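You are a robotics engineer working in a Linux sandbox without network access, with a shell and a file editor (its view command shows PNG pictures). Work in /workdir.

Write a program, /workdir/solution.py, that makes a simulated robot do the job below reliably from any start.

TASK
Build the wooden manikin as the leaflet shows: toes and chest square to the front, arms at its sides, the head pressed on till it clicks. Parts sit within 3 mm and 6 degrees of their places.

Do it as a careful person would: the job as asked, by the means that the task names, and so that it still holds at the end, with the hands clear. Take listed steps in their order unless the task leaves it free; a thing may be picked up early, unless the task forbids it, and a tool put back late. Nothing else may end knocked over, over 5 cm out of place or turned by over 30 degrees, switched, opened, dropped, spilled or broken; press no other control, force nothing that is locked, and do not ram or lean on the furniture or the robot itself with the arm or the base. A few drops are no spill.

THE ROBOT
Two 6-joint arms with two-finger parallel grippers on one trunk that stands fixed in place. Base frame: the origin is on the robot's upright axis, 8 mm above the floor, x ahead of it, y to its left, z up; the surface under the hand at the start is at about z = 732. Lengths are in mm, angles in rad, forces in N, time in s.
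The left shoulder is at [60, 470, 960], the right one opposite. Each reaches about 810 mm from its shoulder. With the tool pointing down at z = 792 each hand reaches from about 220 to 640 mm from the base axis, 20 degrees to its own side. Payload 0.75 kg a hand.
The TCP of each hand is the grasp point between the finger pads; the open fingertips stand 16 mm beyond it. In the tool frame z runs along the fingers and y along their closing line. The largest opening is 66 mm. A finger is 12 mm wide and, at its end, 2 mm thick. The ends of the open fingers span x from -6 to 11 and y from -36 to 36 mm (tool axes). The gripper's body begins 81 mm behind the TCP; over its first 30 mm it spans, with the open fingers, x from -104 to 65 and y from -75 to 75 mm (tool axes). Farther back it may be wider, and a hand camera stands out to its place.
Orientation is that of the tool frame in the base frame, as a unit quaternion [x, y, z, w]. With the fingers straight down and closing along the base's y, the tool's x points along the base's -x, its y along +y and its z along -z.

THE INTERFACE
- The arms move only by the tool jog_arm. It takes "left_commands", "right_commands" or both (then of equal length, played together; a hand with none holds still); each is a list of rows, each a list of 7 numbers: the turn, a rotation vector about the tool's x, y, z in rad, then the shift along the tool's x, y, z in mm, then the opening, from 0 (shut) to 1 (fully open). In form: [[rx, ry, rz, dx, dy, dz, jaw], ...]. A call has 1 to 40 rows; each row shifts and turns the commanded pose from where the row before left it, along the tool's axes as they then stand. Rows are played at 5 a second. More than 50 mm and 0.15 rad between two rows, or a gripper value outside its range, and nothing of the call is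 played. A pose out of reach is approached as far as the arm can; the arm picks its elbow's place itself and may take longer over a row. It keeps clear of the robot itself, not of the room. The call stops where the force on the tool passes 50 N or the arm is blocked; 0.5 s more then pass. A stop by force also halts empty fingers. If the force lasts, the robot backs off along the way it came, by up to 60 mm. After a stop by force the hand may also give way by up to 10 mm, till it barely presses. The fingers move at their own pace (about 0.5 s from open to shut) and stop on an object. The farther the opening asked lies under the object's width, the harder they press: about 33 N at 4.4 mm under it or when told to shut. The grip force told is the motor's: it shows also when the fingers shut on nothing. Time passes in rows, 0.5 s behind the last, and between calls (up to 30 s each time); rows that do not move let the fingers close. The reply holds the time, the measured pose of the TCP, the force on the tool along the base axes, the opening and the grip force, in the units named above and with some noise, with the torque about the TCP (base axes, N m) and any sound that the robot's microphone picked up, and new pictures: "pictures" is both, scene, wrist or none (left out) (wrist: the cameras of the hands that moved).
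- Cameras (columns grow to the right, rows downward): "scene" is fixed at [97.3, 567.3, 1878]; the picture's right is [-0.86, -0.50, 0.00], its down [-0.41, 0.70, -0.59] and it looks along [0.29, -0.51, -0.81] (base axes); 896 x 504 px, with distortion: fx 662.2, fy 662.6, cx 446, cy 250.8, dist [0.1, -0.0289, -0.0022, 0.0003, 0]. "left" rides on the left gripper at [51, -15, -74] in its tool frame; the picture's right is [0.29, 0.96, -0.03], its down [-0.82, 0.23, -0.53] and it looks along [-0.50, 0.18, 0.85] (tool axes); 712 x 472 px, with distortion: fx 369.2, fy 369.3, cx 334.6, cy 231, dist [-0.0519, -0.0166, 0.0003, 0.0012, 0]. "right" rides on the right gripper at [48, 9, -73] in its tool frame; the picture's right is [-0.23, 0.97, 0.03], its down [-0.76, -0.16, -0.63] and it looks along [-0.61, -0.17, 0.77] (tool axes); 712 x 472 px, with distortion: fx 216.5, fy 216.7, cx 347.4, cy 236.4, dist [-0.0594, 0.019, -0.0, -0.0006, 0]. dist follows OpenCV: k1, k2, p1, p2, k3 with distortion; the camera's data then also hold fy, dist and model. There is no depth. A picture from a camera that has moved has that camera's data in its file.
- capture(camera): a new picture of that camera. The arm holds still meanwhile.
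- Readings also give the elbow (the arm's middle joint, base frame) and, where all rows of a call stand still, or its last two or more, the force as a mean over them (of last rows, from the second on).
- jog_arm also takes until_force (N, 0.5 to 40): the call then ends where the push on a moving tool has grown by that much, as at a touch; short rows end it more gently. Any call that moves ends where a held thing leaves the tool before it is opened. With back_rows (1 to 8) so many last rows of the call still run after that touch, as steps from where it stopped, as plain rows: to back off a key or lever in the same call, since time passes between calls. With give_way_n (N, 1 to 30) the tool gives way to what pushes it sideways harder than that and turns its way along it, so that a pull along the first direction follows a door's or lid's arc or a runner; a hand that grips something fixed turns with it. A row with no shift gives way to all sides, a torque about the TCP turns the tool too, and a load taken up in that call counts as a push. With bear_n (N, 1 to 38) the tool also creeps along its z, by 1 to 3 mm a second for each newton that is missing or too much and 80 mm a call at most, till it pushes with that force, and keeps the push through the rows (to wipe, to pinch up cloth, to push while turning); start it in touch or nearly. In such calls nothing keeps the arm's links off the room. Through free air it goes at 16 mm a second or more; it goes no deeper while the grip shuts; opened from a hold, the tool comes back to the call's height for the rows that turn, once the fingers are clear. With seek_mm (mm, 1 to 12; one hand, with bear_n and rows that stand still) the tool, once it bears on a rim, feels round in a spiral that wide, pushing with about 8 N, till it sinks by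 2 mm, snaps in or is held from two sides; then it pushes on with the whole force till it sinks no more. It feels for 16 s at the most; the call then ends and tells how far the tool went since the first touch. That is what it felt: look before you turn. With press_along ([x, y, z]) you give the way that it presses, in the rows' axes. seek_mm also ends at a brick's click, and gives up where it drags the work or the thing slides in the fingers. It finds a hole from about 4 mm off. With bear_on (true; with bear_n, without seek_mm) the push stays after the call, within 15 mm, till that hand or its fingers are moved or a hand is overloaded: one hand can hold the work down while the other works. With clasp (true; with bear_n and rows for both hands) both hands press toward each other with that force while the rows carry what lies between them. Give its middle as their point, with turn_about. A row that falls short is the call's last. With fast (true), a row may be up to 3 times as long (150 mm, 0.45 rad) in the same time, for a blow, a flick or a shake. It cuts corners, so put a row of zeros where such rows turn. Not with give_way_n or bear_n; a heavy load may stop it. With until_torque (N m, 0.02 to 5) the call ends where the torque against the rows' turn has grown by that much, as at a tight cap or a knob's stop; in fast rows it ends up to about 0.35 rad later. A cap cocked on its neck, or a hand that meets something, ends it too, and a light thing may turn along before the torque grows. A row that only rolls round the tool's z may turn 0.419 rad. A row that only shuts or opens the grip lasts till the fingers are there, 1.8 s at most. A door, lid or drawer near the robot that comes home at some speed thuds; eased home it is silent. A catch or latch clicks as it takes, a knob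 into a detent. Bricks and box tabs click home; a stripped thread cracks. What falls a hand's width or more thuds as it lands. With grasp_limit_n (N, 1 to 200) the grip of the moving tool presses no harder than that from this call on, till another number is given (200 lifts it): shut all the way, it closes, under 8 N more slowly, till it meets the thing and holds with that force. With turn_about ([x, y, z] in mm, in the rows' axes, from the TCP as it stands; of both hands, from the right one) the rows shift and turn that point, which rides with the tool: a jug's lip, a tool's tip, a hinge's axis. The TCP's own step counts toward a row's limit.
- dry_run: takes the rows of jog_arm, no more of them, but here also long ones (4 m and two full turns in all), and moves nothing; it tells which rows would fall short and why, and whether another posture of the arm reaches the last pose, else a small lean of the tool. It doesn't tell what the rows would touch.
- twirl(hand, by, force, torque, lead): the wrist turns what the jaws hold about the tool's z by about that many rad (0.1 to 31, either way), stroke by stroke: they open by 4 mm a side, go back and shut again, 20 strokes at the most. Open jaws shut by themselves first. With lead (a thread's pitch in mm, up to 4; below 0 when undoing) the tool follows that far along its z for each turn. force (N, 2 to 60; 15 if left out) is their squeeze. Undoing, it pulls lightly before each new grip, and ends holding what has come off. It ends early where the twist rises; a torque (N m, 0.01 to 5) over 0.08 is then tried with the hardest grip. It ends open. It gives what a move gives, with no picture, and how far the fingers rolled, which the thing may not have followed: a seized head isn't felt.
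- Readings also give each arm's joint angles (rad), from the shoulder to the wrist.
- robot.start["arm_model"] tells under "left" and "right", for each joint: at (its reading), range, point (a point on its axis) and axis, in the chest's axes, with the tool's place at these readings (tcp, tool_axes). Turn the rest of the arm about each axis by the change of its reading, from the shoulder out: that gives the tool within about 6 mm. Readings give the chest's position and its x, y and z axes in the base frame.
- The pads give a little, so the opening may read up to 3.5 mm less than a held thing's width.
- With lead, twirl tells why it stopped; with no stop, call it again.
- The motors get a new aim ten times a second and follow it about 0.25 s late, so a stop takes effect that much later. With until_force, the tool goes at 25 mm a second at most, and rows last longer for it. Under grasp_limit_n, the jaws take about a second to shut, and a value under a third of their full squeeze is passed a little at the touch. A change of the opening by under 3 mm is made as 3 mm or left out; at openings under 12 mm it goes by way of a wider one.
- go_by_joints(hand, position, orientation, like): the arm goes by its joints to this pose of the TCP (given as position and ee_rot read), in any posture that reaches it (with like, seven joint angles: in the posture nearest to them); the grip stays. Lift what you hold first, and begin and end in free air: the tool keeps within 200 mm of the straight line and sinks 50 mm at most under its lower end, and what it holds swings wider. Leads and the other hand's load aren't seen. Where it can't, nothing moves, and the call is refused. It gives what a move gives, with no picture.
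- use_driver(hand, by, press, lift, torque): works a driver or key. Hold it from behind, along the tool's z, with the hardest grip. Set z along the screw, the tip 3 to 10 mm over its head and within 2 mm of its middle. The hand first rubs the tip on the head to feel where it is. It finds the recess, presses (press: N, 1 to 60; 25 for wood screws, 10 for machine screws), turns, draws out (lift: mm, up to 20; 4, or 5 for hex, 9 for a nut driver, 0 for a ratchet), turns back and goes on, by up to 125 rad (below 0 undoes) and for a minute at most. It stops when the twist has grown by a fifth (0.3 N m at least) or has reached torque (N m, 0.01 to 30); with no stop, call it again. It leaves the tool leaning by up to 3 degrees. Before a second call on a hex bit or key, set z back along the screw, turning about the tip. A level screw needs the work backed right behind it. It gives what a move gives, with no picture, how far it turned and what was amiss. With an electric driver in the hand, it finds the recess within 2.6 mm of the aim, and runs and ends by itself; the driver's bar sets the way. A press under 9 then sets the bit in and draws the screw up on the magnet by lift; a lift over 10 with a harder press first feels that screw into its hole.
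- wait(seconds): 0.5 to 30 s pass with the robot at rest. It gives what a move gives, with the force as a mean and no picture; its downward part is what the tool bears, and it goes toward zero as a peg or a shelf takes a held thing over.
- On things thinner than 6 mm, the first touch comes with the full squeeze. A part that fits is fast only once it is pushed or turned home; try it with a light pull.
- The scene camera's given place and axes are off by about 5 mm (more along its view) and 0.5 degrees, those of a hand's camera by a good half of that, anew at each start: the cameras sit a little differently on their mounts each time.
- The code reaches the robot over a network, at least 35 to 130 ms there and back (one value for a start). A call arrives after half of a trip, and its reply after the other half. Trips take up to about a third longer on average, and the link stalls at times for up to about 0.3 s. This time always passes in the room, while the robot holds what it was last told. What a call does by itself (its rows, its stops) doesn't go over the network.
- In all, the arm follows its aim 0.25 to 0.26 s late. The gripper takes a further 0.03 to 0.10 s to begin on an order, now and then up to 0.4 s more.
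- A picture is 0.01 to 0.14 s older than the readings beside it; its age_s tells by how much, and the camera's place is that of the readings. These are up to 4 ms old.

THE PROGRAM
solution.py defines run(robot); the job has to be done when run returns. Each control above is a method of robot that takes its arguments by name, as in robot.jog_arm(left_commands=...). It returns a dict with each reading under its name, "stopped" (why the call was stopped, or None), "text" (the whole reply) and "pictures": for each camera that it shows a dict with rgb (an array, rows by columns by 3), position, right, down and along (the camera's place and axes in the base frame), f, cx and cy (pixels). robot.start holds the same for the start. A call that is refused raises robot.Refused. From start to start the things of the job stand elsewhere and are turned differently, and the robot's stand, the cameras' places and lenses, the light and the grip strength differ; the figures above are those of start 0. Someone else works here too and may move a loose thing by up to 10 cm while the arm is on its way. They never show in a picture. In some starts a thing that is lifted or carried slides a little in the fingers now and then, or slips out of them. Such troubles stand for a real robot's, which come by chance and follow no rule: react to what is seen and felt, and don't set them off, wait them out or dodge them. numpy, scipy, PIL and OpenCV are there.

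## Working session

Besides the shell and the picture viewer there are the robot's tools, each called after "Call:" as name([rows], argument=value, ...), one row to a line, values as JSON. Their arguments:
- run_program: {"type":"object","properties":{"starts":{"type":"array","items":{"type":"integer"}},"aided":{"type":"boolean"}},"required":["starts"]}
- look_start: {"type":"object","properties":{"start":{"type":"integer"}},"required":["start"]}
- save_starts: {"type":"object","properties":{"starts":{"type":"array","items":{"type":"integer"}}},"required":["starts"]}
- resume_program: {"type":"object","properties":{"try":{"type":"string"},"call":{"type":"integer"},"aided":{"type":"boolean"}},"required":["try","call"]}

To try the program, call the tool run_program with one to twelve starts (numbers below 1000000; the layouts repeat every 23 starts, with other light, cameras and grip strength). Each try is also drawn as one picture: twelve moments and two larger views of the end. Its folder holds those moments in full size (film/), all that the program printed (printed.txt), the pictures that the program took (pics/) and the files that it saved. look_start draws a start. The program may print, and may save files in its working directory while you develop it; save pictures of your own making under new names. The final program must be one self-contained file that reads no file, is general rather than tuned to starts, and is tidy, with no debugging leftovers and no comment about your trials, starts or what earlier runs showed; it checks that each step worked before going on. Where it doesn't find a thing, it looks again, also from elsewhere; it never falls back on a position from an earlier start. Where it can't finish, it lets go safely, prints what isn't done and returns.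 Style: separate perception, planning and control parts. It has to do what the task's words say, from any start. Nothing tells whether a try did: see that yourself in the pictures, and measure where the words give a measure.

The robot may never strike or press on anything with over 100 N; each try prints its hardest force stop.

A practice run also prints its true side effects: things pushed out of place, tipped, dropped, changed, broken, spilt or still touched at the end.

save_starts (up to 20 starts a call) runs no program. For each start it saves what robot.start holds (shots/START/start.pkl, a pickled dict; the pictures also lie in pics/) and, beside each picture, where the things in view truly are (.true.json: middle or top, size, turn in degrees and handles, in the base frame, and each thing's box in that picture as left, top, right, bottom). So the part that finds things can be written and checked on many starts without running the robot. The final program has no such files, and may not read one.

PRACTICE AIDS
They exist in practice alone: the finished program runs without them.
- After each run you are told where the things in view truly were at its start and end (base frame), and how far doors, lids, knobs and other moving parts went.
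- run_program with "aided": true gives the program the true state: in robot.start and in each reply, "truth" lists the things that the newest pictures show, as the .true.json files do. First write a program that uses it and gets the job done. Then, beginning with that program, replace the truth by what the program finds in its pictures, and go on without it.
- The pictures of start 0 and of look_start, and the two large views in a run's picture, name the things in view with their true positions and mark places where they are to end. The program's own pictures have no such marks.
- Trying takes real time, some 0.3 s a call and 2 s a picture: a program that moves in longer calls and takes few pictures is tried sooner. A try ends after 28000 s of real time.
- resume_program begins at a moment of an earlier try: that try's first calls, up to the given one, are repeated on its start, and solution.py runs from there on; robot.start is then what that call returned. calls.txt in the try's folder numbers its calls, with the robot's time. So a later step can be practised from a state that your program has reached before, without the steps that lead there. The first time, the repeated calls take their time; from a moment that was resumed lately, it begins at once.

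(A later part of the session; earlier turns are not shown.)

```bash
cd /workdir && cat src/34_finding.py; cat src/dev.py src/xt.py
```

```text
# ======================================================================================
# Perception: finding the things
# ======================================================================================

WORK_X, WORK_Y, WORK_Z = (180.0, 800.0), (-520.0, 360.0), (700.0, 800.0)


def map_points(step, height=0.0, x=WORK_X, y=WORK_Y):
    return np.stack(np.meshgrid(np.arange(*x, step), np.arange(*y, step), [height], indexing="ij"), axis=-1)[:, :, 0]


def quantile(stack, share, least=3):
    """A quantile over the first axis that skips NaN; it is NaN where too few values are left."""
    stack = np.sort(stack, axis=0)
    count = np.isfinite(stack).sum(axis=0)
    value = np.take_along_axis(stack, np.round(share * np.maximum(count - 1, 0)).astype(int)[None], axis=0)[0]
    return np.where(count >= least, value, np.nan)


def best_views(views, point, count):
    """The views that show a point largest, from directions that differ."""
    left = [view for view in views if view.shows(view.project(point), 25) and not hidden(view.eye, point[None], view.hands)[0]]
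    chosen = []

    def merit(view):
        apart = min([angle_between(view.eye - point, other.eye - point) for other in chosen], default=1.0)
        return min(apart, 0.5) * view.f / length(view.eye - point)

    while left and len(chosen) < count:
        chosen.append(max(left, key=merit))
        left.remove(chosen[-1])
    return chosen


def tones(rgb):
    """Brightness, warmth and pinkness, as logarithms."""
    red, green, blue = np.moveaxis(np.log(rgb.astype(np.float32) + 8), -1, 0)
    return np.stack([(red + green + blue) / 3, red - blue, red + blue - 2 * green], axis=-1)


class Survey:
    """Views of the work area from all sides, with their colours matched to one another."""

    def __init__(self, views):
        self.views = views
        self.clear = {view: self.clear_of_robot(view) for view in views}
        self.casts = dict.fromkeys(views, 0.0)
        stack = self.tones_at(map_points(8.0, np.mean(WORK_Z)), views)
        gaps = (stack - quantile(stack, 0.5)).reshape(len(views), -1, 3)
        self.casts = dict(zip(views, np.nan_to_num(quantile(gaps.swapaxes(0, 1), 0.5))))

    @staticmethod
    def clear_of_robot(view):
        robot = cv2.morphologyEx((view.rgb.max(axis=2) < 45).astype(np.uint8), cv2.MORPH_OPEN, np.ones((9, 9)))
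        for finger in fingers(round(view.width)):
            pixels = view.project(apply(view.tool, coarse_skin(finger)))
            cv2.fillConvexPoly(robot, cv2.convexHull(pixels[length(pixels) < 1500].astype(np.int32)), 1)
        return 1 - cv2.dilate(robot, np.ones((7, 7)))

    def gather(self, view, image, points):
        """What an image made from a view holds at a grid of points; NaN where the view can't tell."""
        pixels = view.project(points.astype(np.float32))
        values = sample(image, pixels).astype(np.float32)
        values[~view.shows(pixels) | (sample(self.clear[view], pixels) == 0)] = np.nan
        return values

    def tones_at(self, points, views):
        return np.array([tones(self.gather(view, cv2.blur(view.rgb, (3, 3)), points)) - self.casts[view] for view in views])

    def top_view(self, points):
        return quantile(self.tones_at(points, self.views), 0.5)


def find_board(survey):
    """The board is a warm rectangle on the grey table, sharpest at its true height."""
    def rectangle(height, yaws, scales):
        warmth = np.nan_to_num(survey.top_view(map_points(4.0, height))[..., 1])
        warmth = np.clip(warmth, *np.quantile(warmth, [0.3, 0.95])).astype(np.float32)
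        found = []
        for yaw in yaws:
            points = apply(shift([np.mean(WORK_X), np.mean(WORK_Y), height]) @ spin(yaw),
                           map_points(4.0, 0, (-520, 520), (-400, 400)))
            upright = sample(warmth, (points[..., 1::-1] - [WORK_Y[0], WORK_X[0]]) / 4)
            for scale in scales:
                size = 2 * np.round(np.array(BOARD[1::-1]) * scale / 4 - 0.5).astype(int) + 1
                inner, whole, outer = (cv2.boxFilter(upright, -1, tuple(size + grow), normalize=False) for grow in (-4, 0, 4))
                contrast = (whole - inner) / (size.sum() - 4) - (outer - whole) / (size.sum() + 4)
                contrast = contrast[60:-60, 35:-35]
                found.append((contrast.max(), yaw, scale, points[60:-60, 35:-35].reshape(-1, 3)[contrast.argmax()]))
        return max(found, key=lambda entry: entry[0])

    scales = np.arange(0.88, 1.13, 0.016)
    _, yaw, _, _ = rectangle(np.mean(WORK_Z), np.arange(-np.pi, 0, 2 * DEG), scales[::3])
    _, yaw, scale, top = max((rectangle(height, yaw + np.arange(-2, 3) * DEG, scales) for height in np.arange(*WORK_Z, 7.0)),
                             key=lambda entry: entry[0])
    ways = [Thing("board", scale, shift(top - UP * BOARD[2] * scale) @ spin(yaw + turn)) for turn in (0, np.pi)]
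    for board in ways:
        fit({board: doubt(0.005, 0.01, 3, 4, 0.015)}, survey.views, reaches=(10.0, 2.9))
    board = max(ways, key=lambda one: one.support)
    if board.support < 0.35:
        raise Trouble("the board is not seen")
    return board


def dark_discs(survey, board):
    """The likeliest places of a disc of the plinth's size that is darker and redder than the board."""
    points = map_points(3.0, board.at(0, 0, 20)[2, 3])
    wood = np.nanmedian(survey.top_view(apply(board.at(0, 0, BOARD[2]), map_points(8.0, 0, (-200, 200), (-100, 100)))), axis=(0, 1))
    gap = np.nan_to_num(survey.top_view(points) - wood)
    odd = (np.clip(length(gap * [1, 2, 3]) / 0.3, 0, 1) * (gap[..., 1] > -0.12)).astype(np.float32)
    radii = length(map_points(3.0, 0, (-93, 94), (-93, 94))) / (62 * board.scale)
    inside, ring = (radii > 0.7) & (radii < 1.05), (radii > 1.05) & (radii < 1.33)
    score = cv2.filter2D(odd, -1, inside / inside.sum() - ring / ring.sum())
    peaks = score == ndimage.maximum_filter(score, 7)
    return points[peaks][np.argsort(-score[peaks])[:5]]


def find_plinth(survey, board, riders=()):
    """The plinth is the dark disc whose white label marks the front.

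    The riders are the parts that are built on it, with their poses in its frame.
    """
    scale, turns = board.scale, full_turn(120)
    patch = map_points(3.0, HEIGHT["plinth"], (-19.5, 20), (-46.5, -36)).reshape(-1, 3) * scale
    for place in dark_discs(survey, board):
        views = best_views(survey.views, place, 16)
        disc = Thing("disc", scale, shift(place - 12 * scale * UP))
        fit({disc: doubt(0.08, 0, 3, 4)}, views, reaches=(10.0, 5.0, 2.5))
        whiteness = np.nan_to_num(survey.top_view(apply(disc.pose @ spin(turns), patch)) @ [1, -1, 0]).mean(axis=1)
        plinth = Thing("plinth", scale, disc.pose @ spin(turns[whiteness.argmax()]))
        fit({plinth: doubt(0.02, 0.05, 1, 1)}, views, [replace(part, pose=plinth.pose @ part.pose) for part in riders])
        if plinth.support > 0.45:
            return plinth
    raise Trouble("the plinth is not seen")


def over_board(board, points, margin=0.0):
    return np.all(np.abs(apply(inverse(board.pose), points)[..., :2]) < np.multiply(BOARD[:2], board.scale) + margin, axis=-1)


def over_plinth(plinth, points, margin=0.0):
    return length((points - plinth.middle)[..., :2]) < 62 * plinth.scale + margin


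def on_ground(board, plinth, points):
    """The places on the table, the board or the plinth that lie straight under or over points."""
    height = np.select([over_plinth(plinth, points), over_board(board, points)],
                       [plinth.at(0, 0, HEIGHT["plinth"])[2, 3], board.at(0, 0, BOARD[2])[2, 3]], board.pose[2, 3])
    return np.concatenate([points[..., :2], height[..., None]], axis=-1)


def woodiness(survey, board, plinth, points):
    """For a grid of points, from 0 to 1: do nearly all views show a part's pale wood there?"""
    samples = on_ground(board, plinth, apply(board.pose, map_points(8.0, 0, (-310, 310), (-190, 190))))
    regions = [~over_board(board, samples, 10) & ~over_plinth(plinth, samples, 10),
               over_board(board, samples, -10) & ~over_plinth(plinth, samples, 10), over_plinth(plinth, samples, -10)]
    seen = survey.tones_at(samples, survey.views).transpose(1, 2, 0, 3)
    grounds = np.array([quantile(seen[region], 0.5, 30) for region in regions]).swapaxes(0, 1)
    votes = []
    for view, (table, wood, dark) in zip(survey.views, np.where(np.isnan(grounds), quantile(grounds, 0.5, 1), grounds)):
        tone = survey.tones_at(points, [view])[0]
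        behind = view.eye + (points - view.eye) * (plinth.middle[2] - 8 - view.eye[2]) / (points[..., 2:] - view.eye[2])
        warm = 1.5 * (tone[..., 1] - table[1]) / (wood[1] - table[1]) - 0.3
        unlike_board = length(np.maximum((tone - wood - [0.2, 0, 0]) / [0.15, 0.12, -0.1], 0)) - 0.2
        unlike_plinth = (tone - dark) @ [4, 0, -6] - 1
        unlike = np.select([over_plinth(plinth, behind, 8), over_board(board, behind, 8)], [unlike_plinth, unlike_board], 1)
        votes.append(np.clip(np.minimum(warm, unlike), 0, 1).astype(np.float32))
    return np.nan_to_num(quantile(np.array(votes), 0.25))


def guess_parts(survey, board, plinth, names):
    """Places and attitudes in which the named parts would fill the space that looks like wood."""
    step = 2.5
    columns = on_ground(board, plinth, map_points(step))
    occupied = np.maximum(*(woodiness(survey, board, plinth, columns + UP * z) for z in (6, 16))) > 0.4
    occupied &= over_board(board, columns, 130)
    near = ndimage.binary_dilation(occupied, iterations=3)
    space = np.zeros((*near.shape, 34), np.float32)
    origin = np.array([WORK_X[0], WORK_Y[0], board.pose[2, 3]])
    cells = columns[near][:, None] * [1, 1, 0] + np.outer(origin[2] + step * np.arange(33), UP)
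    space[near, :-1] = woodiness(survey, board, plinth, cells) * (cells[..., 2] > columns[near][:, 2:] - 1)
    guesses, chance = [], np.random.default_rng(0)
    for name in names:
        shape = kit_shape(name, board.scale)
        inside, around = shape.filling, shape.layer(3.0, 12.0, 4.0)
        weight = 8 * len(around) / len(inside)
        probes = np.concatenate([chance.choice(inside, 150), chance.choice(around, 400)])
        for rest in resting_poses(name, board.scale):
            poses = spin(full_turn(1 if name in ROUND_PARTS and abs(rest[2, 2]) > 0.99 else 24)) @ rest
            overlap = np.zeros((len(poses), *near.shape))
            for row, pose in zip(overlap, poses):
                offsets = apply(pose, probes)
                values = space.take(np.round((columns[occupied] - origin) / step).astype(int) @ space.strides // 4
                                    + np.round(offsets / step).astype(int)[:, None] @ space.strides // 4, mode="clip")
                row[occupied] = values[:150].mean(axis=0) / (1 + weight * (values * (offsets[:, 2:] > 3))[150:].mean(axis=0))
            best = overlap.max(axis=0)
            for i, j in np.argwhere((best == ndimage.maximum_filter(best, 11)) & (best > 0.25)):
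                guesses.append(Thing(name, board.scale, shift(columns[i, j]) @ poses[overlap[:, i, j].argmax()], best[i, j]))
    return sorted(guesses, key=lambda guess: -guess.support)


def resting_doubt(part, board):
    """A part that reaches over the board's edge may lean; one that lies may have rolled."""
    corners = over_board(board, apply(part.pose, part.shape.corners))
    if abs(part.pose[2, 2]) > 0.98:
        return doubt(0.03, 0.2, 2.5, 1.0)
    return doubt(0.2, 0.2, 2.5, 1.2 if corners.all() or not corners.any() else 3.5)


def count_of(name, things):
    return sum(thing.name == name for thing in things)


def overlapping(one, other):
    return length(one.middle - other.middle) < 130 and any(
        np.mean(b.shape.distance(apply(inverse(b.pose) @ a.pose, a.shape.filling)) < 0) > 0.1 for a, b in ((one, other), (other, one)))


def find_parts(survey, board, plinth, names, known, perched):
    """Finds as many as it can of the named parts, apart from the things that are known already.

    Parts may rest anywhere, or sit on a pin as one of the perched guesses does. Where an outline
    fits only poorly, it tries again from turned and shifted guesses.
    """
    seeds = guess_parts(survey, board, plinth, sorted(set(names)))
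    places, fullness = np.reshape([seed.middle for seed in seeds], (-1, 3)), np.array([seed.support for seed in seeds])
    seeds = [seed for seed in seeds if seed.support > max(0.35, 0.62 * fullness[length(places - seed.middle) < 30].max())]
    seeds += perched
    merit, found, chance = {}, [], np.random.default_rng(0)
    for attempt in range(4):
        sure = [part for part in found if part.support > 0.55]
        guesses = [seed for seed in seeds if count_of(seed.name, sure) < names.count(seed.name)
                   and not any(overlapping(seed, thing) for thing in sure + known)]
        if attempt and guesses:
            odds = np.array([seed.support for seed in guesses]) ** 4
            guesses = chance.choice(guesses, 60, p=odds / odds.sum())
        for seed in guesses:
            guess = replace(seed)
            guess.adjust(doubt(0, np.pi, 6, 0) * chance.uniform(-1, 1, 7) * (attempt > 0))
            fit({guess: resting_doubt(guess, board)}, best_views(survey.views, guess.middle, 8), [board, plinth])
            merit[guess] = guess.support + 0.15 * seed.support
        found = []
        for guess in sorted(merit, key=merit.get, reverse=True):
            if (guess.support > 0.4 and count_of(guess.name, found) < names.count(guess.name)
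                    and not any(overlapping(guess, thing) for thing in found + known)):
                found.append(guess)
    for part in found:
        fit({part: resting_doubt(part, board)}, best_views(survey.views, part.middle, 14), [board, plinth, *found, *known], (2.5,))
    return found


def find_leaflet(marks, board):
    """Points on the leaflet: the slanting plane beside the board that holds the most landmarks."""
    table = board.pose[2, 3]
    marks = marks[~over_board(board, marks, 10) & over_board(board, marks, 350) & (marks[:, 2] > table + 10)]
    if len(marks) < 20:
        return np.zeros((0, 3))
    a, b, c = np.random.default_rng(0).choice(marks, (3, 500))
    normals = unit(np.cross(b - a, c - a))
    close = np.abs(marks @ normals.T - np.sum(normals * a, axis=1)) < 5
    sheet = marks[close[:, np.argmax(close.sum(axis=0) * (length(normals[:, :2]) > 0.5))]]
    middle = sheet.mean(axis=0)
    normal = np.linalg.svd(sheet - middle, full_matrices=False)[2][2]
    across = unit(np.cross(UP, normal))
    frame = pose_of(np.array([across, np.cross(normal, across), normal]).T, middle)
    flat = apply(inverse(frame), sheet)
    (left, low, _), (right, high, _) = flat.min(axis=0), flat.max(axis=0)
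    points = apply(frame, map_points(8.0, 0, (left - 45, right + 50), (low - 60, high + 50)).reshape(-1, 3))
    return points[points[:, 2] > table]


def find_clutter(survey, board, things, marks):
    """Points on top of whatever else lies beside the board.

    The first set covers all that is unlike the table, shadows too; the second only what is plain.
    """
    points = map_points(4.0, board.pose[2, 3] + 20)
    stack = survey.tones_at(points, survey.views)
    table = np.nanmedian(stack[:, over_board(board, points, 90) & ~over_board(board, points, 10)], axis=(0, 1))
    odd = np.nan_to_num(quantile(length((stack - table) / [0.2, 0.12, 0.12]), 0.5), nan=np.inf)
    kit = cKDTree(np.concatenate([apply(one.pose, one.shape.skin) for one in things])[:, :2])

    def elsewhere(places):
        return ~over_board(board, places, 25) & (apply(inverse(board.pose), places)[..., 1] > -110) & (kit.query(places[..., :2])[0] > 40)

    wide, plain = (ndimage.binary_opening((odd > level) & elsewhere(points)) for level in (0.9, 4.0))
    peaks = thinned(marks[elsewhere(marks) & (np.abs(marks[:, 2] - points[0, 0, 2] - 75) < 35)], 25.0)
    peaks = (peaks[:, None] + map_points(10.0, 0, (-20, 21), (-20, 21)).reshape(-1, 3)).reshape(-1, 3)
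    return (np.concatenate([thinned(points[ndimage.binary_dilation(wide, iterations=3)], 8.0) + 48 * UP, peaks]),
            thinned(points[ndimage.binary_erosion(plain, iterations=4)], 8.0) + 38 * UP)


class Scene:
    """What is known to be where."""

    def __init__(self, board, plinth, leaflet):
        self.board, self.plinth, self.loose, self.built = board, plinth, [], {}
        self.clutter, self.cramped = np.zeros((2, 0, 3)), False
        rim = loop([(x * BOARD[0], y * BOARD[1], BOARD[2]) for x, y in ((1, 1), (-1, 1), (-1, -1), (1, -1))], 125)[:, 0]
        pins = KIT["board"][1:] + [solid for places, low, high in ((PEGS, 10, 21), (POSTS, POST_SEAT, POST_TOP))
                                   for place in places for solid in pin(low, high, *place)]
        fittings = np.concatenate([rim] + [solid.skin(3.0) for solid in pins])
        self.fixed = np.concatenate([leaflet, apply(board.pose, fittings * board.scale)])

    @property
    def figure(self):
        return [self.plinth, *self.built.values()]

    @property
    def things(self):
        return [self.board, *self.figure, *self.loose]

    def floor(self, points):
        return self.board.pose[2, 3] + over_board(self.board, points, 2) * BOARD[2] * self.board.scale

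    def obstacles(self, without=None):
        return np.concatenate([self.fixed, self.clutter[int(self.cramped)]]
                              + [apply(one.pose, one.shape.skin) for one in self.figure + self.loose if one is not without])

    def build(self, step, part):
        self.built[step], self.loose = part, [one for one in self.loose if one is not part]

    def shift_figure(self, pose):
        move = pose @ inverse(self.plinth.pose)
        for thing in self.figure:
            thing.pose = move @ thing.pose




import pickle,time,sys,types,os,glob,traceback
np.set_printoptions(precision=2,suppress=True,linewidth=170)
_m=types.ModuleType('lib');sys.modules['lib']=_m
for _k,_v in list(globals().items()):
    if isinstance(_v,type) and _v.__module__==Thing.__module__ and _k!='Thing' or _k in('Grips','Offset'): _v.__module__='lib'
    setattr(_m,_k,_v) if not _k.startswith('__') else None
Thing.__module__='lib'
class D: calls=0;t0=time.time();log=open('log.txt','w');n=0;quiet=0;trace=open('trace.pkl','wb');job=None;reply=None
def log(*a,show=False):
    t=f'{D.calls:4d} '+' '.join(f'{x:.2f}' if isinstance(x,float) else str(x) for x in a);D.log.write(t+'\n');D.log.flush()
    if show: print(t)
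Rig.__getstate__=lambda s:{k:v for k,v in s.__dict__.items() if k!='robot'}
View.__getstate__=lambda s:{**{k:v for k,v in s.__dict__.items() if k not in('other_hand','lens_table','rgb')},'png':cv2.imencode('.png',s.rgb)[1],'oh':[(p,[o.corners for o in so],m) for p,so,m in s.other_hand]}
def wrapf(owner,name,before=None,after=None):
    f=owner[name] if isinstance(owner,dict) else getattr(owner,name)
    def g(*a,**k):
        c=before(*a,**k) if before else None
        r=f(*a,**k)
        if after: after(r,c,*a,**k)
        return r
    owner.__setitem__(name,g) if isinstance(owner,dict) else setattr(owner,name,g)
G=globals()
def _call(r,c,rig,name,**k):
    D.calls+=1
    if 'time_s' in r:
        D.reply=r;a=rig.arms['right_commands' in k or k.get('hand')=='right'];f=sys._getframe(2);st=[]
        while f: st.append(f.f_code.co_name);f=f.f_back
        pickle.dump((D.calls,r['time_s'],time.time()-D.t0,[s for s in st if s!='g'][:7],a.side,a.q,a.aim,a.way,a.force,r[a.side+'_wrist_torque'],a.width,a.pose),D.trace);D.trace.flush()
    for l in r['text'].splitlines():
        if any(w in l.lower() for w in('sound','heard','click','thud')): log('SOUND',l,show=True)
    if time.time()-D.t0>3400: raise TimeoutError
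    if r.get('stopped'): log('STOP',r['stopped'],show=True)
wrapf(Rig,'call',after=_call)
def _fit0(doubts,views,others=(),reaches=None,play=0): return [t.pose for t in doubts]
def _fit(r,c,doubts,views,others=(),reaches=None,play=0):
    caller=sys._getframe(2).f_code.co_name
    if caller in('fit_from','find_parts','find_board','find_plinth','find_loose'): return
    D.n+=1
    log('  fit',D.n,caller,''.join(v.side[0] for v in views),*[f'{t.name} s{t.support:.2f} n{t.in_sight} r{(twist_between(p,t.pose)[:3]/DEG).round(1)} d{twist_between(p,t.pose)[3:].round(1)}' for t,p in zip(doubts,c)])
    for v in views:
        if not hasattr(v,'id'): v.id=f'v{D.n}_{views.index(v)}.pkl';pickle.dump(v,open(v.id,'wb'))
    pickle.dump((doubts,c,[v.id for v in views],list(others),reaches),open(f'fit{D.n}.pkl','wb'))
wrapf(G,'fit',_fit0,_fit)
def _ff(r,c,poses,t,*a):
    if len(poses)>1 or (t.support<.45 and t.in_sight>40): log('  fit_from',len(poses),t.name,t.support,t.in_sight)
wrapf(G,'fit_from',after=_ff)
def so(o): return f'h{o.height:.1f} a{o.aside:.1f} turn{o.turn/DEG:.1f} tilt{o.tilt/DEG:.1f}'
wrapf(G,'measure_held',after=lambda r,c,rig,arm,seat:log(' measured',so(r),'rise',float(seat.rise)))
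wrapf(G,'lower',after=lambda r,c,arm,seat,h:log(' lowered',r,so(seat.offset(arm.held)),arm.force))
wrapf(G,'aim_at_seat',after=lambda r,c,arm,seat,h:log(' aimed',so(seat.offset(arm.held))))
wrapf(G,'grasp',lambda rig,m:log('GRASP',m.part.name,m.arm.side,f'cost {m.cost:.1f} w{m.width:.1f} at',m.part.middle.round(),'dir',(m.part.pose@m.hold)[:3,2],'->',m.seat and(m.seat.step or m.seat.point)),lambda r,c,rig,m:log(' closed',m.arm.width,'err',twist_between(m.hold,m.arm.hold)[3:]))
def true_turns():
    if 'truth' not in D.job.rig.robot.start: return ''
    T=D.job.rig.call('capture',camera='scene')['truth'];T=T['things'] if isinstance(T,dict) else T
    P=[t for t in T if 'plinth' in t['name']]
    if not P: return 'TRUE ?'
    P=P[0];F=inverse(shift(P['centre'])@spin(P['yaw']*DEG));o=[]
    for t in T:
        n=t['name'].replace('manikin ','').split()[0]
        if n in('shin','chest','arm') and 'centre' in t:
            c=apply(F,np.array(t['centre']))
            if length(c[:2])<45: o.append(f"{n}{'' if n=='chest' else '+' if c[0]>0 else '-'} {wrap(t['yaw']-P['yaw'],180):.0f}")
    return 'TRUE '+', '.join(sorted(o))
wrapf(Scene,'build',after=lambda r,c,sc,st,p:log('PLACED',st.name,st.side,so(seat_for(sc,st).offset(p)),f'{time.time()-D.t0:.0f}s',true_turns() if st.name in('shin','chest','arm','head') else ''))
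def turns(j): return ', '.join(sorted(f"{st.name}{['','+','-'][st.side]} {seat_for(j.scene,st).offset(p).turn/DEG:.1f}" for st,p in j.scene.built.items() if st.name in SQUARE_AT_LAST))
wrapf(Job,'correct',lambda j,st:log('CORRECT',st.name,st.side,so(seat_for(j.scene,st).offset(j.scene.built[st])),true_turns()))
wrapf(Job,'inspect',after=lambda r,c,j:log('INSPECTED',j.inspected,turns(j),true_turns(),show=j.inspected))
wrapf(G,'twist_arm',lambda rig,m,t:log('TWIST',m.arm.side,float(t/DEG),f'cost {m.cost:.1f} dir',m.hold[:3,2],m.hold[:3,1]))
wrapf(G,'reach',after=lambda r,c,rig,m,w:w[1]<.3 and log(' reached',apply(inverse(m.part.pose)@m.arm.pose,np.array([4.,0,8]))-apply(m.hold,np.array([4.,0,8]))))
def _ck(r,c,job):
    pickle.dump(job,open(f'ck{D.calls}.pkl','wb'));log('CHECKPOINT',D.reply.get('time_s'),f'{time.time()-D.t0:.0f}s cpu {time.process_time():.0f}s')
    if not os.path.exists('scene.pkl'): pickle.dump(job,open('scene.pkl','wb'))
wrapf(Job,'advance',after=_ck)
def _fm(r,c,job,survey):
    pickle.dump((job,survey.views),open(f'survey{D.calls}.pkl','wb'));log('FOUND',*[f'{p.name}{p.support:.2f}' for p in job.scene.loose])
wrapf(Job,'find_loose',after=_fm)
wrapf(Job,'recover',lambda j,**k:log('TROUBLE',sys.exc_info()[1],*[f.name for f in traceback.extract_tb(sys.exc_info()[2]) if f.name!='g'][2:]))
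PATIENCE=4
_init=Job.__init__
def _jinit(self,robot):
    D.job=self
    if robot.start['time_s']>1:
        path=open('/workdir/tmp/resume.txt').read().strip();j=pickle.load(open(path,'rb'));self.__dict__.update(goals=[],inspected=False,troubles=Counter());self.__dict__.update(j.__dict__);self.rig.robot=robot;self.rig.__dict__.setdefault('clicked',False)
        D.calls=int(os.path.basename(path)[2:-4])
    else: _init(self,robot)
Job.__init__=_jinit
_run=run
def run(robot):
    try: _run(robot)
    except Exception as e: log('EXC',repr(e),*[f'{f.name}:{f.lineno}' for f in traceback.extract_tb(e.__traceback__) if f.name!='g'][2:],show=True)
    log('END',f'{time.time()-D.t0:.0f}s',show=True)

def truth(tag,names=('arm','chest','head','hip','plinth')):
    r=D.job.rig.call('capture',camera='scene');T=r.get('truth');T=T['things'] if isinstance(T,dict) and 'things' in T else T
    try:
        if isinstance(T,dict): T=sum([v['things'] if isinstance(v,dict) else v for v in T.values()],[])
        log('TRUTH',tag,D.reply and D.reply['time_s'],*[f"{t['name'].replace('manikin ','')[:5]} {t['yaw']:.0f}/{t['tilt']} {' '.join(f'{x:.0f}' for x in t['centre'])} |" for t in T if any(n in t['name'] for n in names) and 'yaw' in t],show=True)
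    except Exception as e: print('truth?',repr(e),str(T)[:600])
```

```bash
cd /workdir && cat src/30_views.py; cat tmp/ed.py tmp/lb.sh tmp/s8.py tmp/s9.py tmp/h7.py
```

```text
# ======================================================================================
# Perception: pictures and calibration
# ======================================================================================

class View:
    """A picture with its lens and the pose from which it was taken."""

    def __init__(self, picture, side, q=None, width=None):
        self.rgb = np.ascontiguousarray(picture["rgb"], np.uint8)
        self.side, self.q, self.width = side, q, width
        self.f = float(picture["f"])
        self.focal = np.array([self.f, picture.get("fy", self.f)])
        self.centre = np.array([picture["cx"], picture["cy"]]) - 0.5
        self.dist = np.array(picture.get("dist", np.zeros(5)), float)
        axes = np.array([picture["right"], picture["down"], picture["along"]], float).T
        self.told = pose_of(Rotation.from_matrix(axes).as_matrix(), picture["position"])
        self.pose, self.tool = self.told, None
        self.other_hand = []

    def place_on(self, chain, mount):
        self.tool = chain.pose(self.q)
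        self.pose = self.tool @ mount

    @property
    def hands(self):
        """The robot's parts that may cover something, as pose, solids and a margin."""
        return [(self.tool, fingers(round(self.width)), 1.5)] + self.other_hand

    @property
    def eye(self):
        return self.pose[:3, 3]

    def to_pixels(self, local):
        """Pixels of points in the camera's frame; points beside or behind it land far outside."""
        flat = local[..., :2] / np.maximum(local[..., 2:], 1e-3)
        x, y = flat[..., 0], flat[..., 1]
        r2 = np.minimum(x * x + y * y, self.widest ** 2)
        k1, k2, p1, p2, k3 = self.dist.tolist()
        radial = 1 + r2 * (k1 + r2 * (k2 + r2 * k3))
        skew = np.clip(2 * (p1 * y + p2 * x), -0.05, 0.05)
        bent = np.stack([x * (radial + skew) + p2 * r2, y * (radial + skew) + p1 * r2], axis=-1)
        return np.clip(bent * self.focal.astype(bent.dtype) + self.centre.astype(bent.dtype), -3e4, 3e4)

    def lens_table(self):
        """Undistorted and distorted radii, as far as the lens model rises."""
        radius = np.linspace(0, 4, 2001)
        k1, k2, _, _, k3 = self.dist
        bent = radius * (1 + k1 * radius ** 2 + k2 * radius ** 4 + k3 * radius ** 6)
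        count = np.argmax(np.r_[np.diff(bent) < 0.25 * radius[1], True]) + 1
        return radius[:count], bent[:count]

    @property
    def widest(self):
        return float(self.lens_table[0][-1])

    def project(self, points):
        return self.to_pixels(apply(inverse(self.pose).astype(points.dtype), points))

    def local_rays(self, pixels):
        bent = (np.asarray(pixels, float) - self.centre) / self.focal
        radius, table = self.lens_table
        wanted = bent
        for _ in range(3):
            flat = unit(wanted) * np.interp(length(wanted), table, radius)[..., None]
            rays = np.concatenate([flat, np.ones_like(flat[..., :1])], axis=-1)
            wanted = wanted + bent - (self.to_pixels(rays) - self.centre) / self.focal
        return unit(rays)

    def rays(self, pixels):
        return self.local_rays(pixels) @ self.pose[:3, :3].T

    def shows(self, pixels, border=3):
        """Which pixels lie inside the picture, where the lens model holds."""
        rows, columns = self.rgb.shape[:2]
        inside = np.all((pixels >= border) & (pixels < [columns - border, rows - border]), axis=-1)
        return inside & (length((pixels - self.centre) / self.focal) < 0.97 * self.lens_table[1][-1])


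def find_features(view):
    """Rays and descriptors of the picture's corners and blobs, leaving out the black robot."""
    bright = cv2.erode((cv2.blur(view.rgb.max(axis=2), (5, 5)) > 75).astype(np.uint8), np.ones((3, 3)))
    robot = cv2.morphologyEx(1 - bright, cv2.MORPH_OPEN, np.ones((17, 17)))
    sift = cv2.SIFT_create(1000, contrastThreshold=0.025, enable_precise_upscale=True)
    keys, codes = sift.detectAndCompute(cv2.cvtColor(view.rgb, cv2.COLOR_RGB2GRAY),
                                        1 - cv2.dilate(robot, np.ones((13, 13))))
    if len(keys) < 2:
        return np.zeros((0, 3)), np.zeros((0, 128), np.float32)
    pixels = np.array([key.pt for key in keys])
    keep = view.shows(pixels)
    return view.local_rays(pixels[keep]), np.sqrt(codes / codes.sum(axis=1, keepdims=True))[keep]


def match_views(views):
    """For features seen twice: the two views' numbers and the rays in each camera's frame."""
    features = [find_features(view) for view in views]
    found = []
    for i, j in itertools.combinations(range(len(views)), 2):
        likeness = features[i][1] @ features[j][1].T
        if min(likeness.shape) < 2:
            continue
        own, partner = np.arange(len(likeness)), likeness.argmax(axis=1)
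        best, mutual = likeness[own, partner], likeness.argmax(axis=0)[partner] == own
        likeness[own, partner] = 0
        good = mutual & (1 - best < 0.55 * (1 - likeness.max(axis=1)))
        if good.sum() >= 12:
            found.append((np.full(good.sum(), i), np.full(good.sum(), j),
                          features[i][0][good], features[j][0][partner[good]]))
    if not found:
        raise Trouble("the pictures share no features")
    return [np.concatenate(column) for column in zip(*found)]


def calibrate(views, chains):
    """Finds the arms' errors and the cameras' mounts at which the rays to each feature meet.

    Corrects the chains and the views' poses. Returns the mounts and the features' places.
    """
    first, second, rays_a, rays_b = match_views(views)
    focal = np.array([view.f for view in views])
    told = {}
    for side, chain in chains.items():
        mounts = np.array([inverse(chain.read_pose(v.q)) @ v.told for v in views if v.side == side])
        told[side] = pose_of(Rotation.from_matrix(mounts[:, :3, :3]).mean().as_matrix(), mounts[:, :3, 3].mean(axis=0))
    spread = np.tile([0.02, 0.012, 0.015, 0.07, 0.025, 0.07] + ([0.004] * 3 + [3.0] * 3) * 2, len(chains))

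    def mounts_for(values):
        return {side: nudged(told[side], own[12:]) for side, own in zip(chains, values.reshape(-1, 18))}

    def lines(values):
        mounts = mounts_for(values)
        for chain, own in zip(chains.values(), values.reshape(-1, 18)):
            chain.correct(own[:6], own[6:12])
        for view in views:
            view.place_on(chains[view.side], mounts[view.side])
        poses = np.array([view.pose for view in views])
        return (poses[first, :3, 3], np.einsum("nij,nj->ni", poses[first, :3, :3], rays_a),
                poses[second, :3, 3], np.einsum("nij,nj->ni", poses[second, :3, :3], rays_b))

    def misses(values):
        eye_a, a, eye_b, b = lines(values)
        across_a, across_b = np.cross(eye_b - eye_a, a), np.cross(eye_b - eye_a, b)
        scale = np.hypot(length(across_b) / focal[first], length(across_a) / focal[second])
        return np.sum(across_a * b, axis=1) / np.maximum(scale, 0.05)

    values = np.zeros(len(spread))
    for tolerance in (20, 10, 5, 3, 2, 1, 0.7, 0.5, 0.5, 0.5, 0.5):
        miss = misses(values)
        slope = np.stack([misses(values + 1e-3 * row) - miss for row in np.diag(spread)], axis=1) * 1e3
        weight = 0.25 / (tolerance * (1 + (miss / tolerance) ** 2)) ** 2
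        values -= spread * np.linalg.solve((slope.T * weight) @ slope + np.eye(len(spread)),
                                           (slope.T * weight) @ miss + values / spread)
    meeting = np.abs(misses(values)) < 0.5
    if meeting.mean() < 0.3:
        raise Trouble("the pictures do not agree on the arms' calibration")
    return mounts_for(values), landmarks(*(part[meeting] for part in lines(values)))


def landmarks(eye_a, a, eye_b, b):
    """Places at which several well-spread pairs of rays meet."""
    normal = np.cross(a, b)
    reach = np.sum(np.cross(eye_b - eye_a, b) * normal, axis=1) / np.maximum(length(normal) ** 2, 1e-9)
    points = (eye_a + reach[:, None] * a)[(length(normal) > 0.15) & (reach > 100) & (reach < 1200)]
    _, cell, count = np.unique(np.floor(points / 8), axis=0, return_inverse=True, return_counts=True)
    means = np.stack([np.bincount(cell, column) / count for column in points.T], axis=1)
    return means[count >= 4]


import glob
def sub(f,a,b,n=1):
    f=glob.glob(f'/workdir/src/{f}*')[0] if f[0]!='/' else f
    s=open(f).read();assert a in s,(f,a);open(f,'w').write(s.replace(a,b,n))
def between(f,a,b,new):
    f=glob.glob(f'/workdir/src/{f}*')[0] if f[0]!='/' else f
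    s=open(f).read();i=s.index(a);j=s.index(b,i) if b else len(s);open(f,'w').write(s[:i]+new+s[j:])
#!/bin/bash
# very brief log
/workdir/tmp/lg.sh $1 | awk -v a=${2:-0} -v b=${3:-99999} '$1>=a && $1<=b' | grep -v " closed \| aimed \|lowered True\| measured h[0-9.]* a[0-2]\.. turn-\?[0-3]\.. tilt[0-2]\.\| reached " | sed 's/ cost / c/; s/\. / /g; s/\.\]/]/' | cut -c1-130
from dev import *
ch=pk('037_start2','ck742').rig.arms[1].chain;R=[]
for run in ('031_start4','031_start8','037_start2','037_start14'):
    last={}
    for t in trace(run):
        q=t[5];s=t[4]
        if t[6] is not None and s in last and 'follow' in t[3][:3] and t[7][1]<0 and last[s][1]-(t[6][1]+.06)>.01:
            z=t[11][:3,2]@[np.cos(q[0]),np.sin(q[0]),0];r=ch.upper*np.sin(q[1]+ch.crank)+ch.fore*np.sin(q[1]+q[2])
            R.append((6.4*np.sin(q[1]+ch.crank)+3.4*np.sin(q[1]+q[2]),z,r,(t[6][1]-q[1])*1e3,q[1],q[2],s=='left',t[0]))
        last[s]=q
R=np.array(R);R=R[np.argsort(-R[:,0]-R[:,1])];print(R[:22])
j=pk('037_start2','ck742');sc=j.scene;rig=j.rig
a=[p for p in sc.loose if p.name=='arm' and p.middle[1]>0][0];rooms=rig.rooms(a);g=grips_for('arm',a.scale)
S=part_stations(rooms,a,35.);T=seat_stations(rooms,g,open_seats(sc))
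for s in S+T: print(s.arm.side,s.seat and s.seat.step,np.sort(list(s.choice.values()))[:5],len(s.choice))
print(best_move(a,S,T).cost)
for gi in list(S[0].choice)[:12]: print(S[0].choice[gi].round(1),g.holds[gi][:3,2],g.widths[gi].round(1),[np.round([t.bounds(g.costs<99)[gi],t.best(gi)[0]],1) for t in T if t.arm is S[0].arm])
from dev import *
j,V=pk('037_start2','survey1115');sc=j.scene;rig=j.rig
a=[p for p in sc.loose if p.name=='arm'][0];rooms=rig.rooms(a);g=grips_for('arm',a.scale)
print(a.pose,sc.floor(a.middle),apply(a.pose,a.shape.corners)[:,2].min(),len(g.holds))
b=replace(sc.board);fit({b: doubt(0.003, 0.03, 8, 1)}, V, reaches=(20.0,10.0, 2.9));print(b.support,twist_between(sc.board.pose,b.pose)/[DEG,DEG,DEG,1,1,1])
S=part_stations(rooms,a,35.);T=seat_stations(rooms,g,open_seats(sc))
for s in S+T: print(s.arm.side,s.seat and s.seat.step,np.sort(list(s.choice.values()))[:5],len(s.choice),np.isfinite(s.bounds(g.costs<99)).sum())
s=S[1]
for i in np.argsort(s.tools[:,0,2,2])[:10]:
    print(apply(g.holds[i],np.array([4,0,8.])).round(),s.tools[i,0,:3,2],s.strains[i],rooms[s.arm].gaps(fingers(round(g.widths[i]+PLAY)),s.tools[i,0]))
from dev import *
from truth import things
import copy
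J0=pk('026_start0','ck214')
class FArm:
    def __init__(s,side,chain,mount): s.side,s.chain,s.mount=side,chain,mount;s.q=rest_posture(s);s.front=fingers(66)
def truth_scene(s):
    T=things(s);B=[t for t in T if 'board' in t['name']][0];k=max(B['size'])/500;out=[];ch=np.random.default_rng(s)
    for t in T:
        n=t['name'].replace('manikin ','').split()[0]
        if n in KIT:
            o=Thing(n,k,spin(t['yaw']*DEG))
            if t['tilt']>30:
                o.pose=spin(ch.uniform(0,7))@min(resting_poses(n,k),key=lambda p:abs(np.arccos(p[2,2])-t['tilt']*DEG))
            o.pose=shift(t['centre']-boxc(o)-UP*8.5*k*(n=='board'))@o.pose;out.append(o)
    def frame(T):
        t=[t for t in T if 'leaflet' in t['name']];return shift(t[0]['centre'])@spin(t[0]['yaw']*DEG) if t else None
    b,p=[[o for o in out if o.name==n][0] for n in('board','plinth')];F=frame(T)
    M=b.pose@inverse(J0.scene.board.pose) if F is None else F@inverse(shift([809,-140,865])@spin(-96*DEG))
    sc=Scene(b,p,apply(M,J0.scene.fixed[~over_board(J0.scene.board,J0.scene.fixed,3)]));sc.loose=[o for o in out if o not in(b,p)]
    return sc,[FArm(a.side,a.chain,a.mount) for a in J0.rig.arms]
def old_scene(s):
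    V,L,A=survey(s);b,p=pickle.load(open(f'board{s}.pkl','rb'));F=pickle.load(open(f'parts{s}.pkl','rb'))
    sc=Scene(b,p,find_leaflet(L,b));sc.loose=F;sc.clutter=find_clutter(Survey(V),b,[p]+F,L);return sc,[FArm(h,*A[h]) for h in SIDES]
def get(s):
    if '_' in s: j=pk(s,'scene');return j.scene,[FArm(a.side,a.chain,a.mount) for a in j.rig.arms]
    return old_scene(int(s)) if int(s) in SURVEYS else truth_scene(int(s))
def plan_all(s,sc,arms):
    ch=np.random.default_rng(0);out=[];t0=time.time()
    def rooms(part): return {a:Room(sc.obstacles(part),sc.floor).beside(arms[1-i],arms[1-i].q,66) for i,a in enumerate(arms)}
    def do(m):
        p=m.part;a=m.arm;pick=p.pose@m.hold
        if m.cost==np.inf:
            out.append(f'{p.name}:NONE@{p.middle[:2].round()}z{p.pose[2,2]:.1f}');seat=open_seats(sc)[0]
            if p is sc.plinth: return
            p.pose=seat.frame()@seat.ways[0]
        elif m.seat is None:
            R=Room(sc.obstacles(p),sc.floor);T=seat_stations(rooms(p),grips_for(p.name,p.scale),open_seats(sc));c,q=plan_meeting(R,a,m.hold,m.width,T)
            out.append(f'{p.name[:2]}:{a.side[0]}{m.cost:.0f}(w{m.width:.0f}>hand)'+'!'*sc.cramped);p.pose=a.chain.pose(q)@inverse(m.hold);o=arms[1-arms.index(a)]
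            return do(best_move(p,part_stations({o:R.beside(a,q,m.width)},p,0.),T))
        else:
            a.held,a.pose,a.width=p,pick,m.width;dl=plan_delivery(a,rooms(p)[a],[m.seat]);assert dl,(out,p.name,m.cost,m.width,m.seat.point);seat,tool=dl;p.pose=tool@inverse(m.hold)
            out.append(f'{p.name[:2]}:{a.side[0]}{m.cost:.0f}'+('' if seat.step else f'(w{m.width:.0f}>{"post" if seat.rise else "up" if p.pose[2,2]>.9 else "lie"})')+'!'*sc.cramped)
        if seat.step: sc.build(seat.step,p)
    if not stands_firm(sc): do(plan_move(sc,sc.plinth,[plinth_seat(sc)],rooms(sc.plinth),ch))
    while (seats:=open_seats(sc)) and len(out)<22:
        P=[p for p in sc.loose if p.name==seats[0].step.name]
        if not P: sc.build(seats[0].step,Thing(seats[0].step.name,sc.board.scale,seats[0].frame()@seats[0].ways[0]));out.append('-');continue
        for sc.cramped in (False,True):
            m=max([plan_move(sc,p,seats,rooms(p),ch) for p in P],key=lambda m:m.cost if m.cost<NO_WAY_YET else -m.cost)
            if m.cost<np.inf: break
        do(m)
    print(s,*out,round(time.time()-t0),'s',flush=True)
if __name__=='__main__':
    for s in sys.argv[1:]: plan_all(s,*get(s))
```

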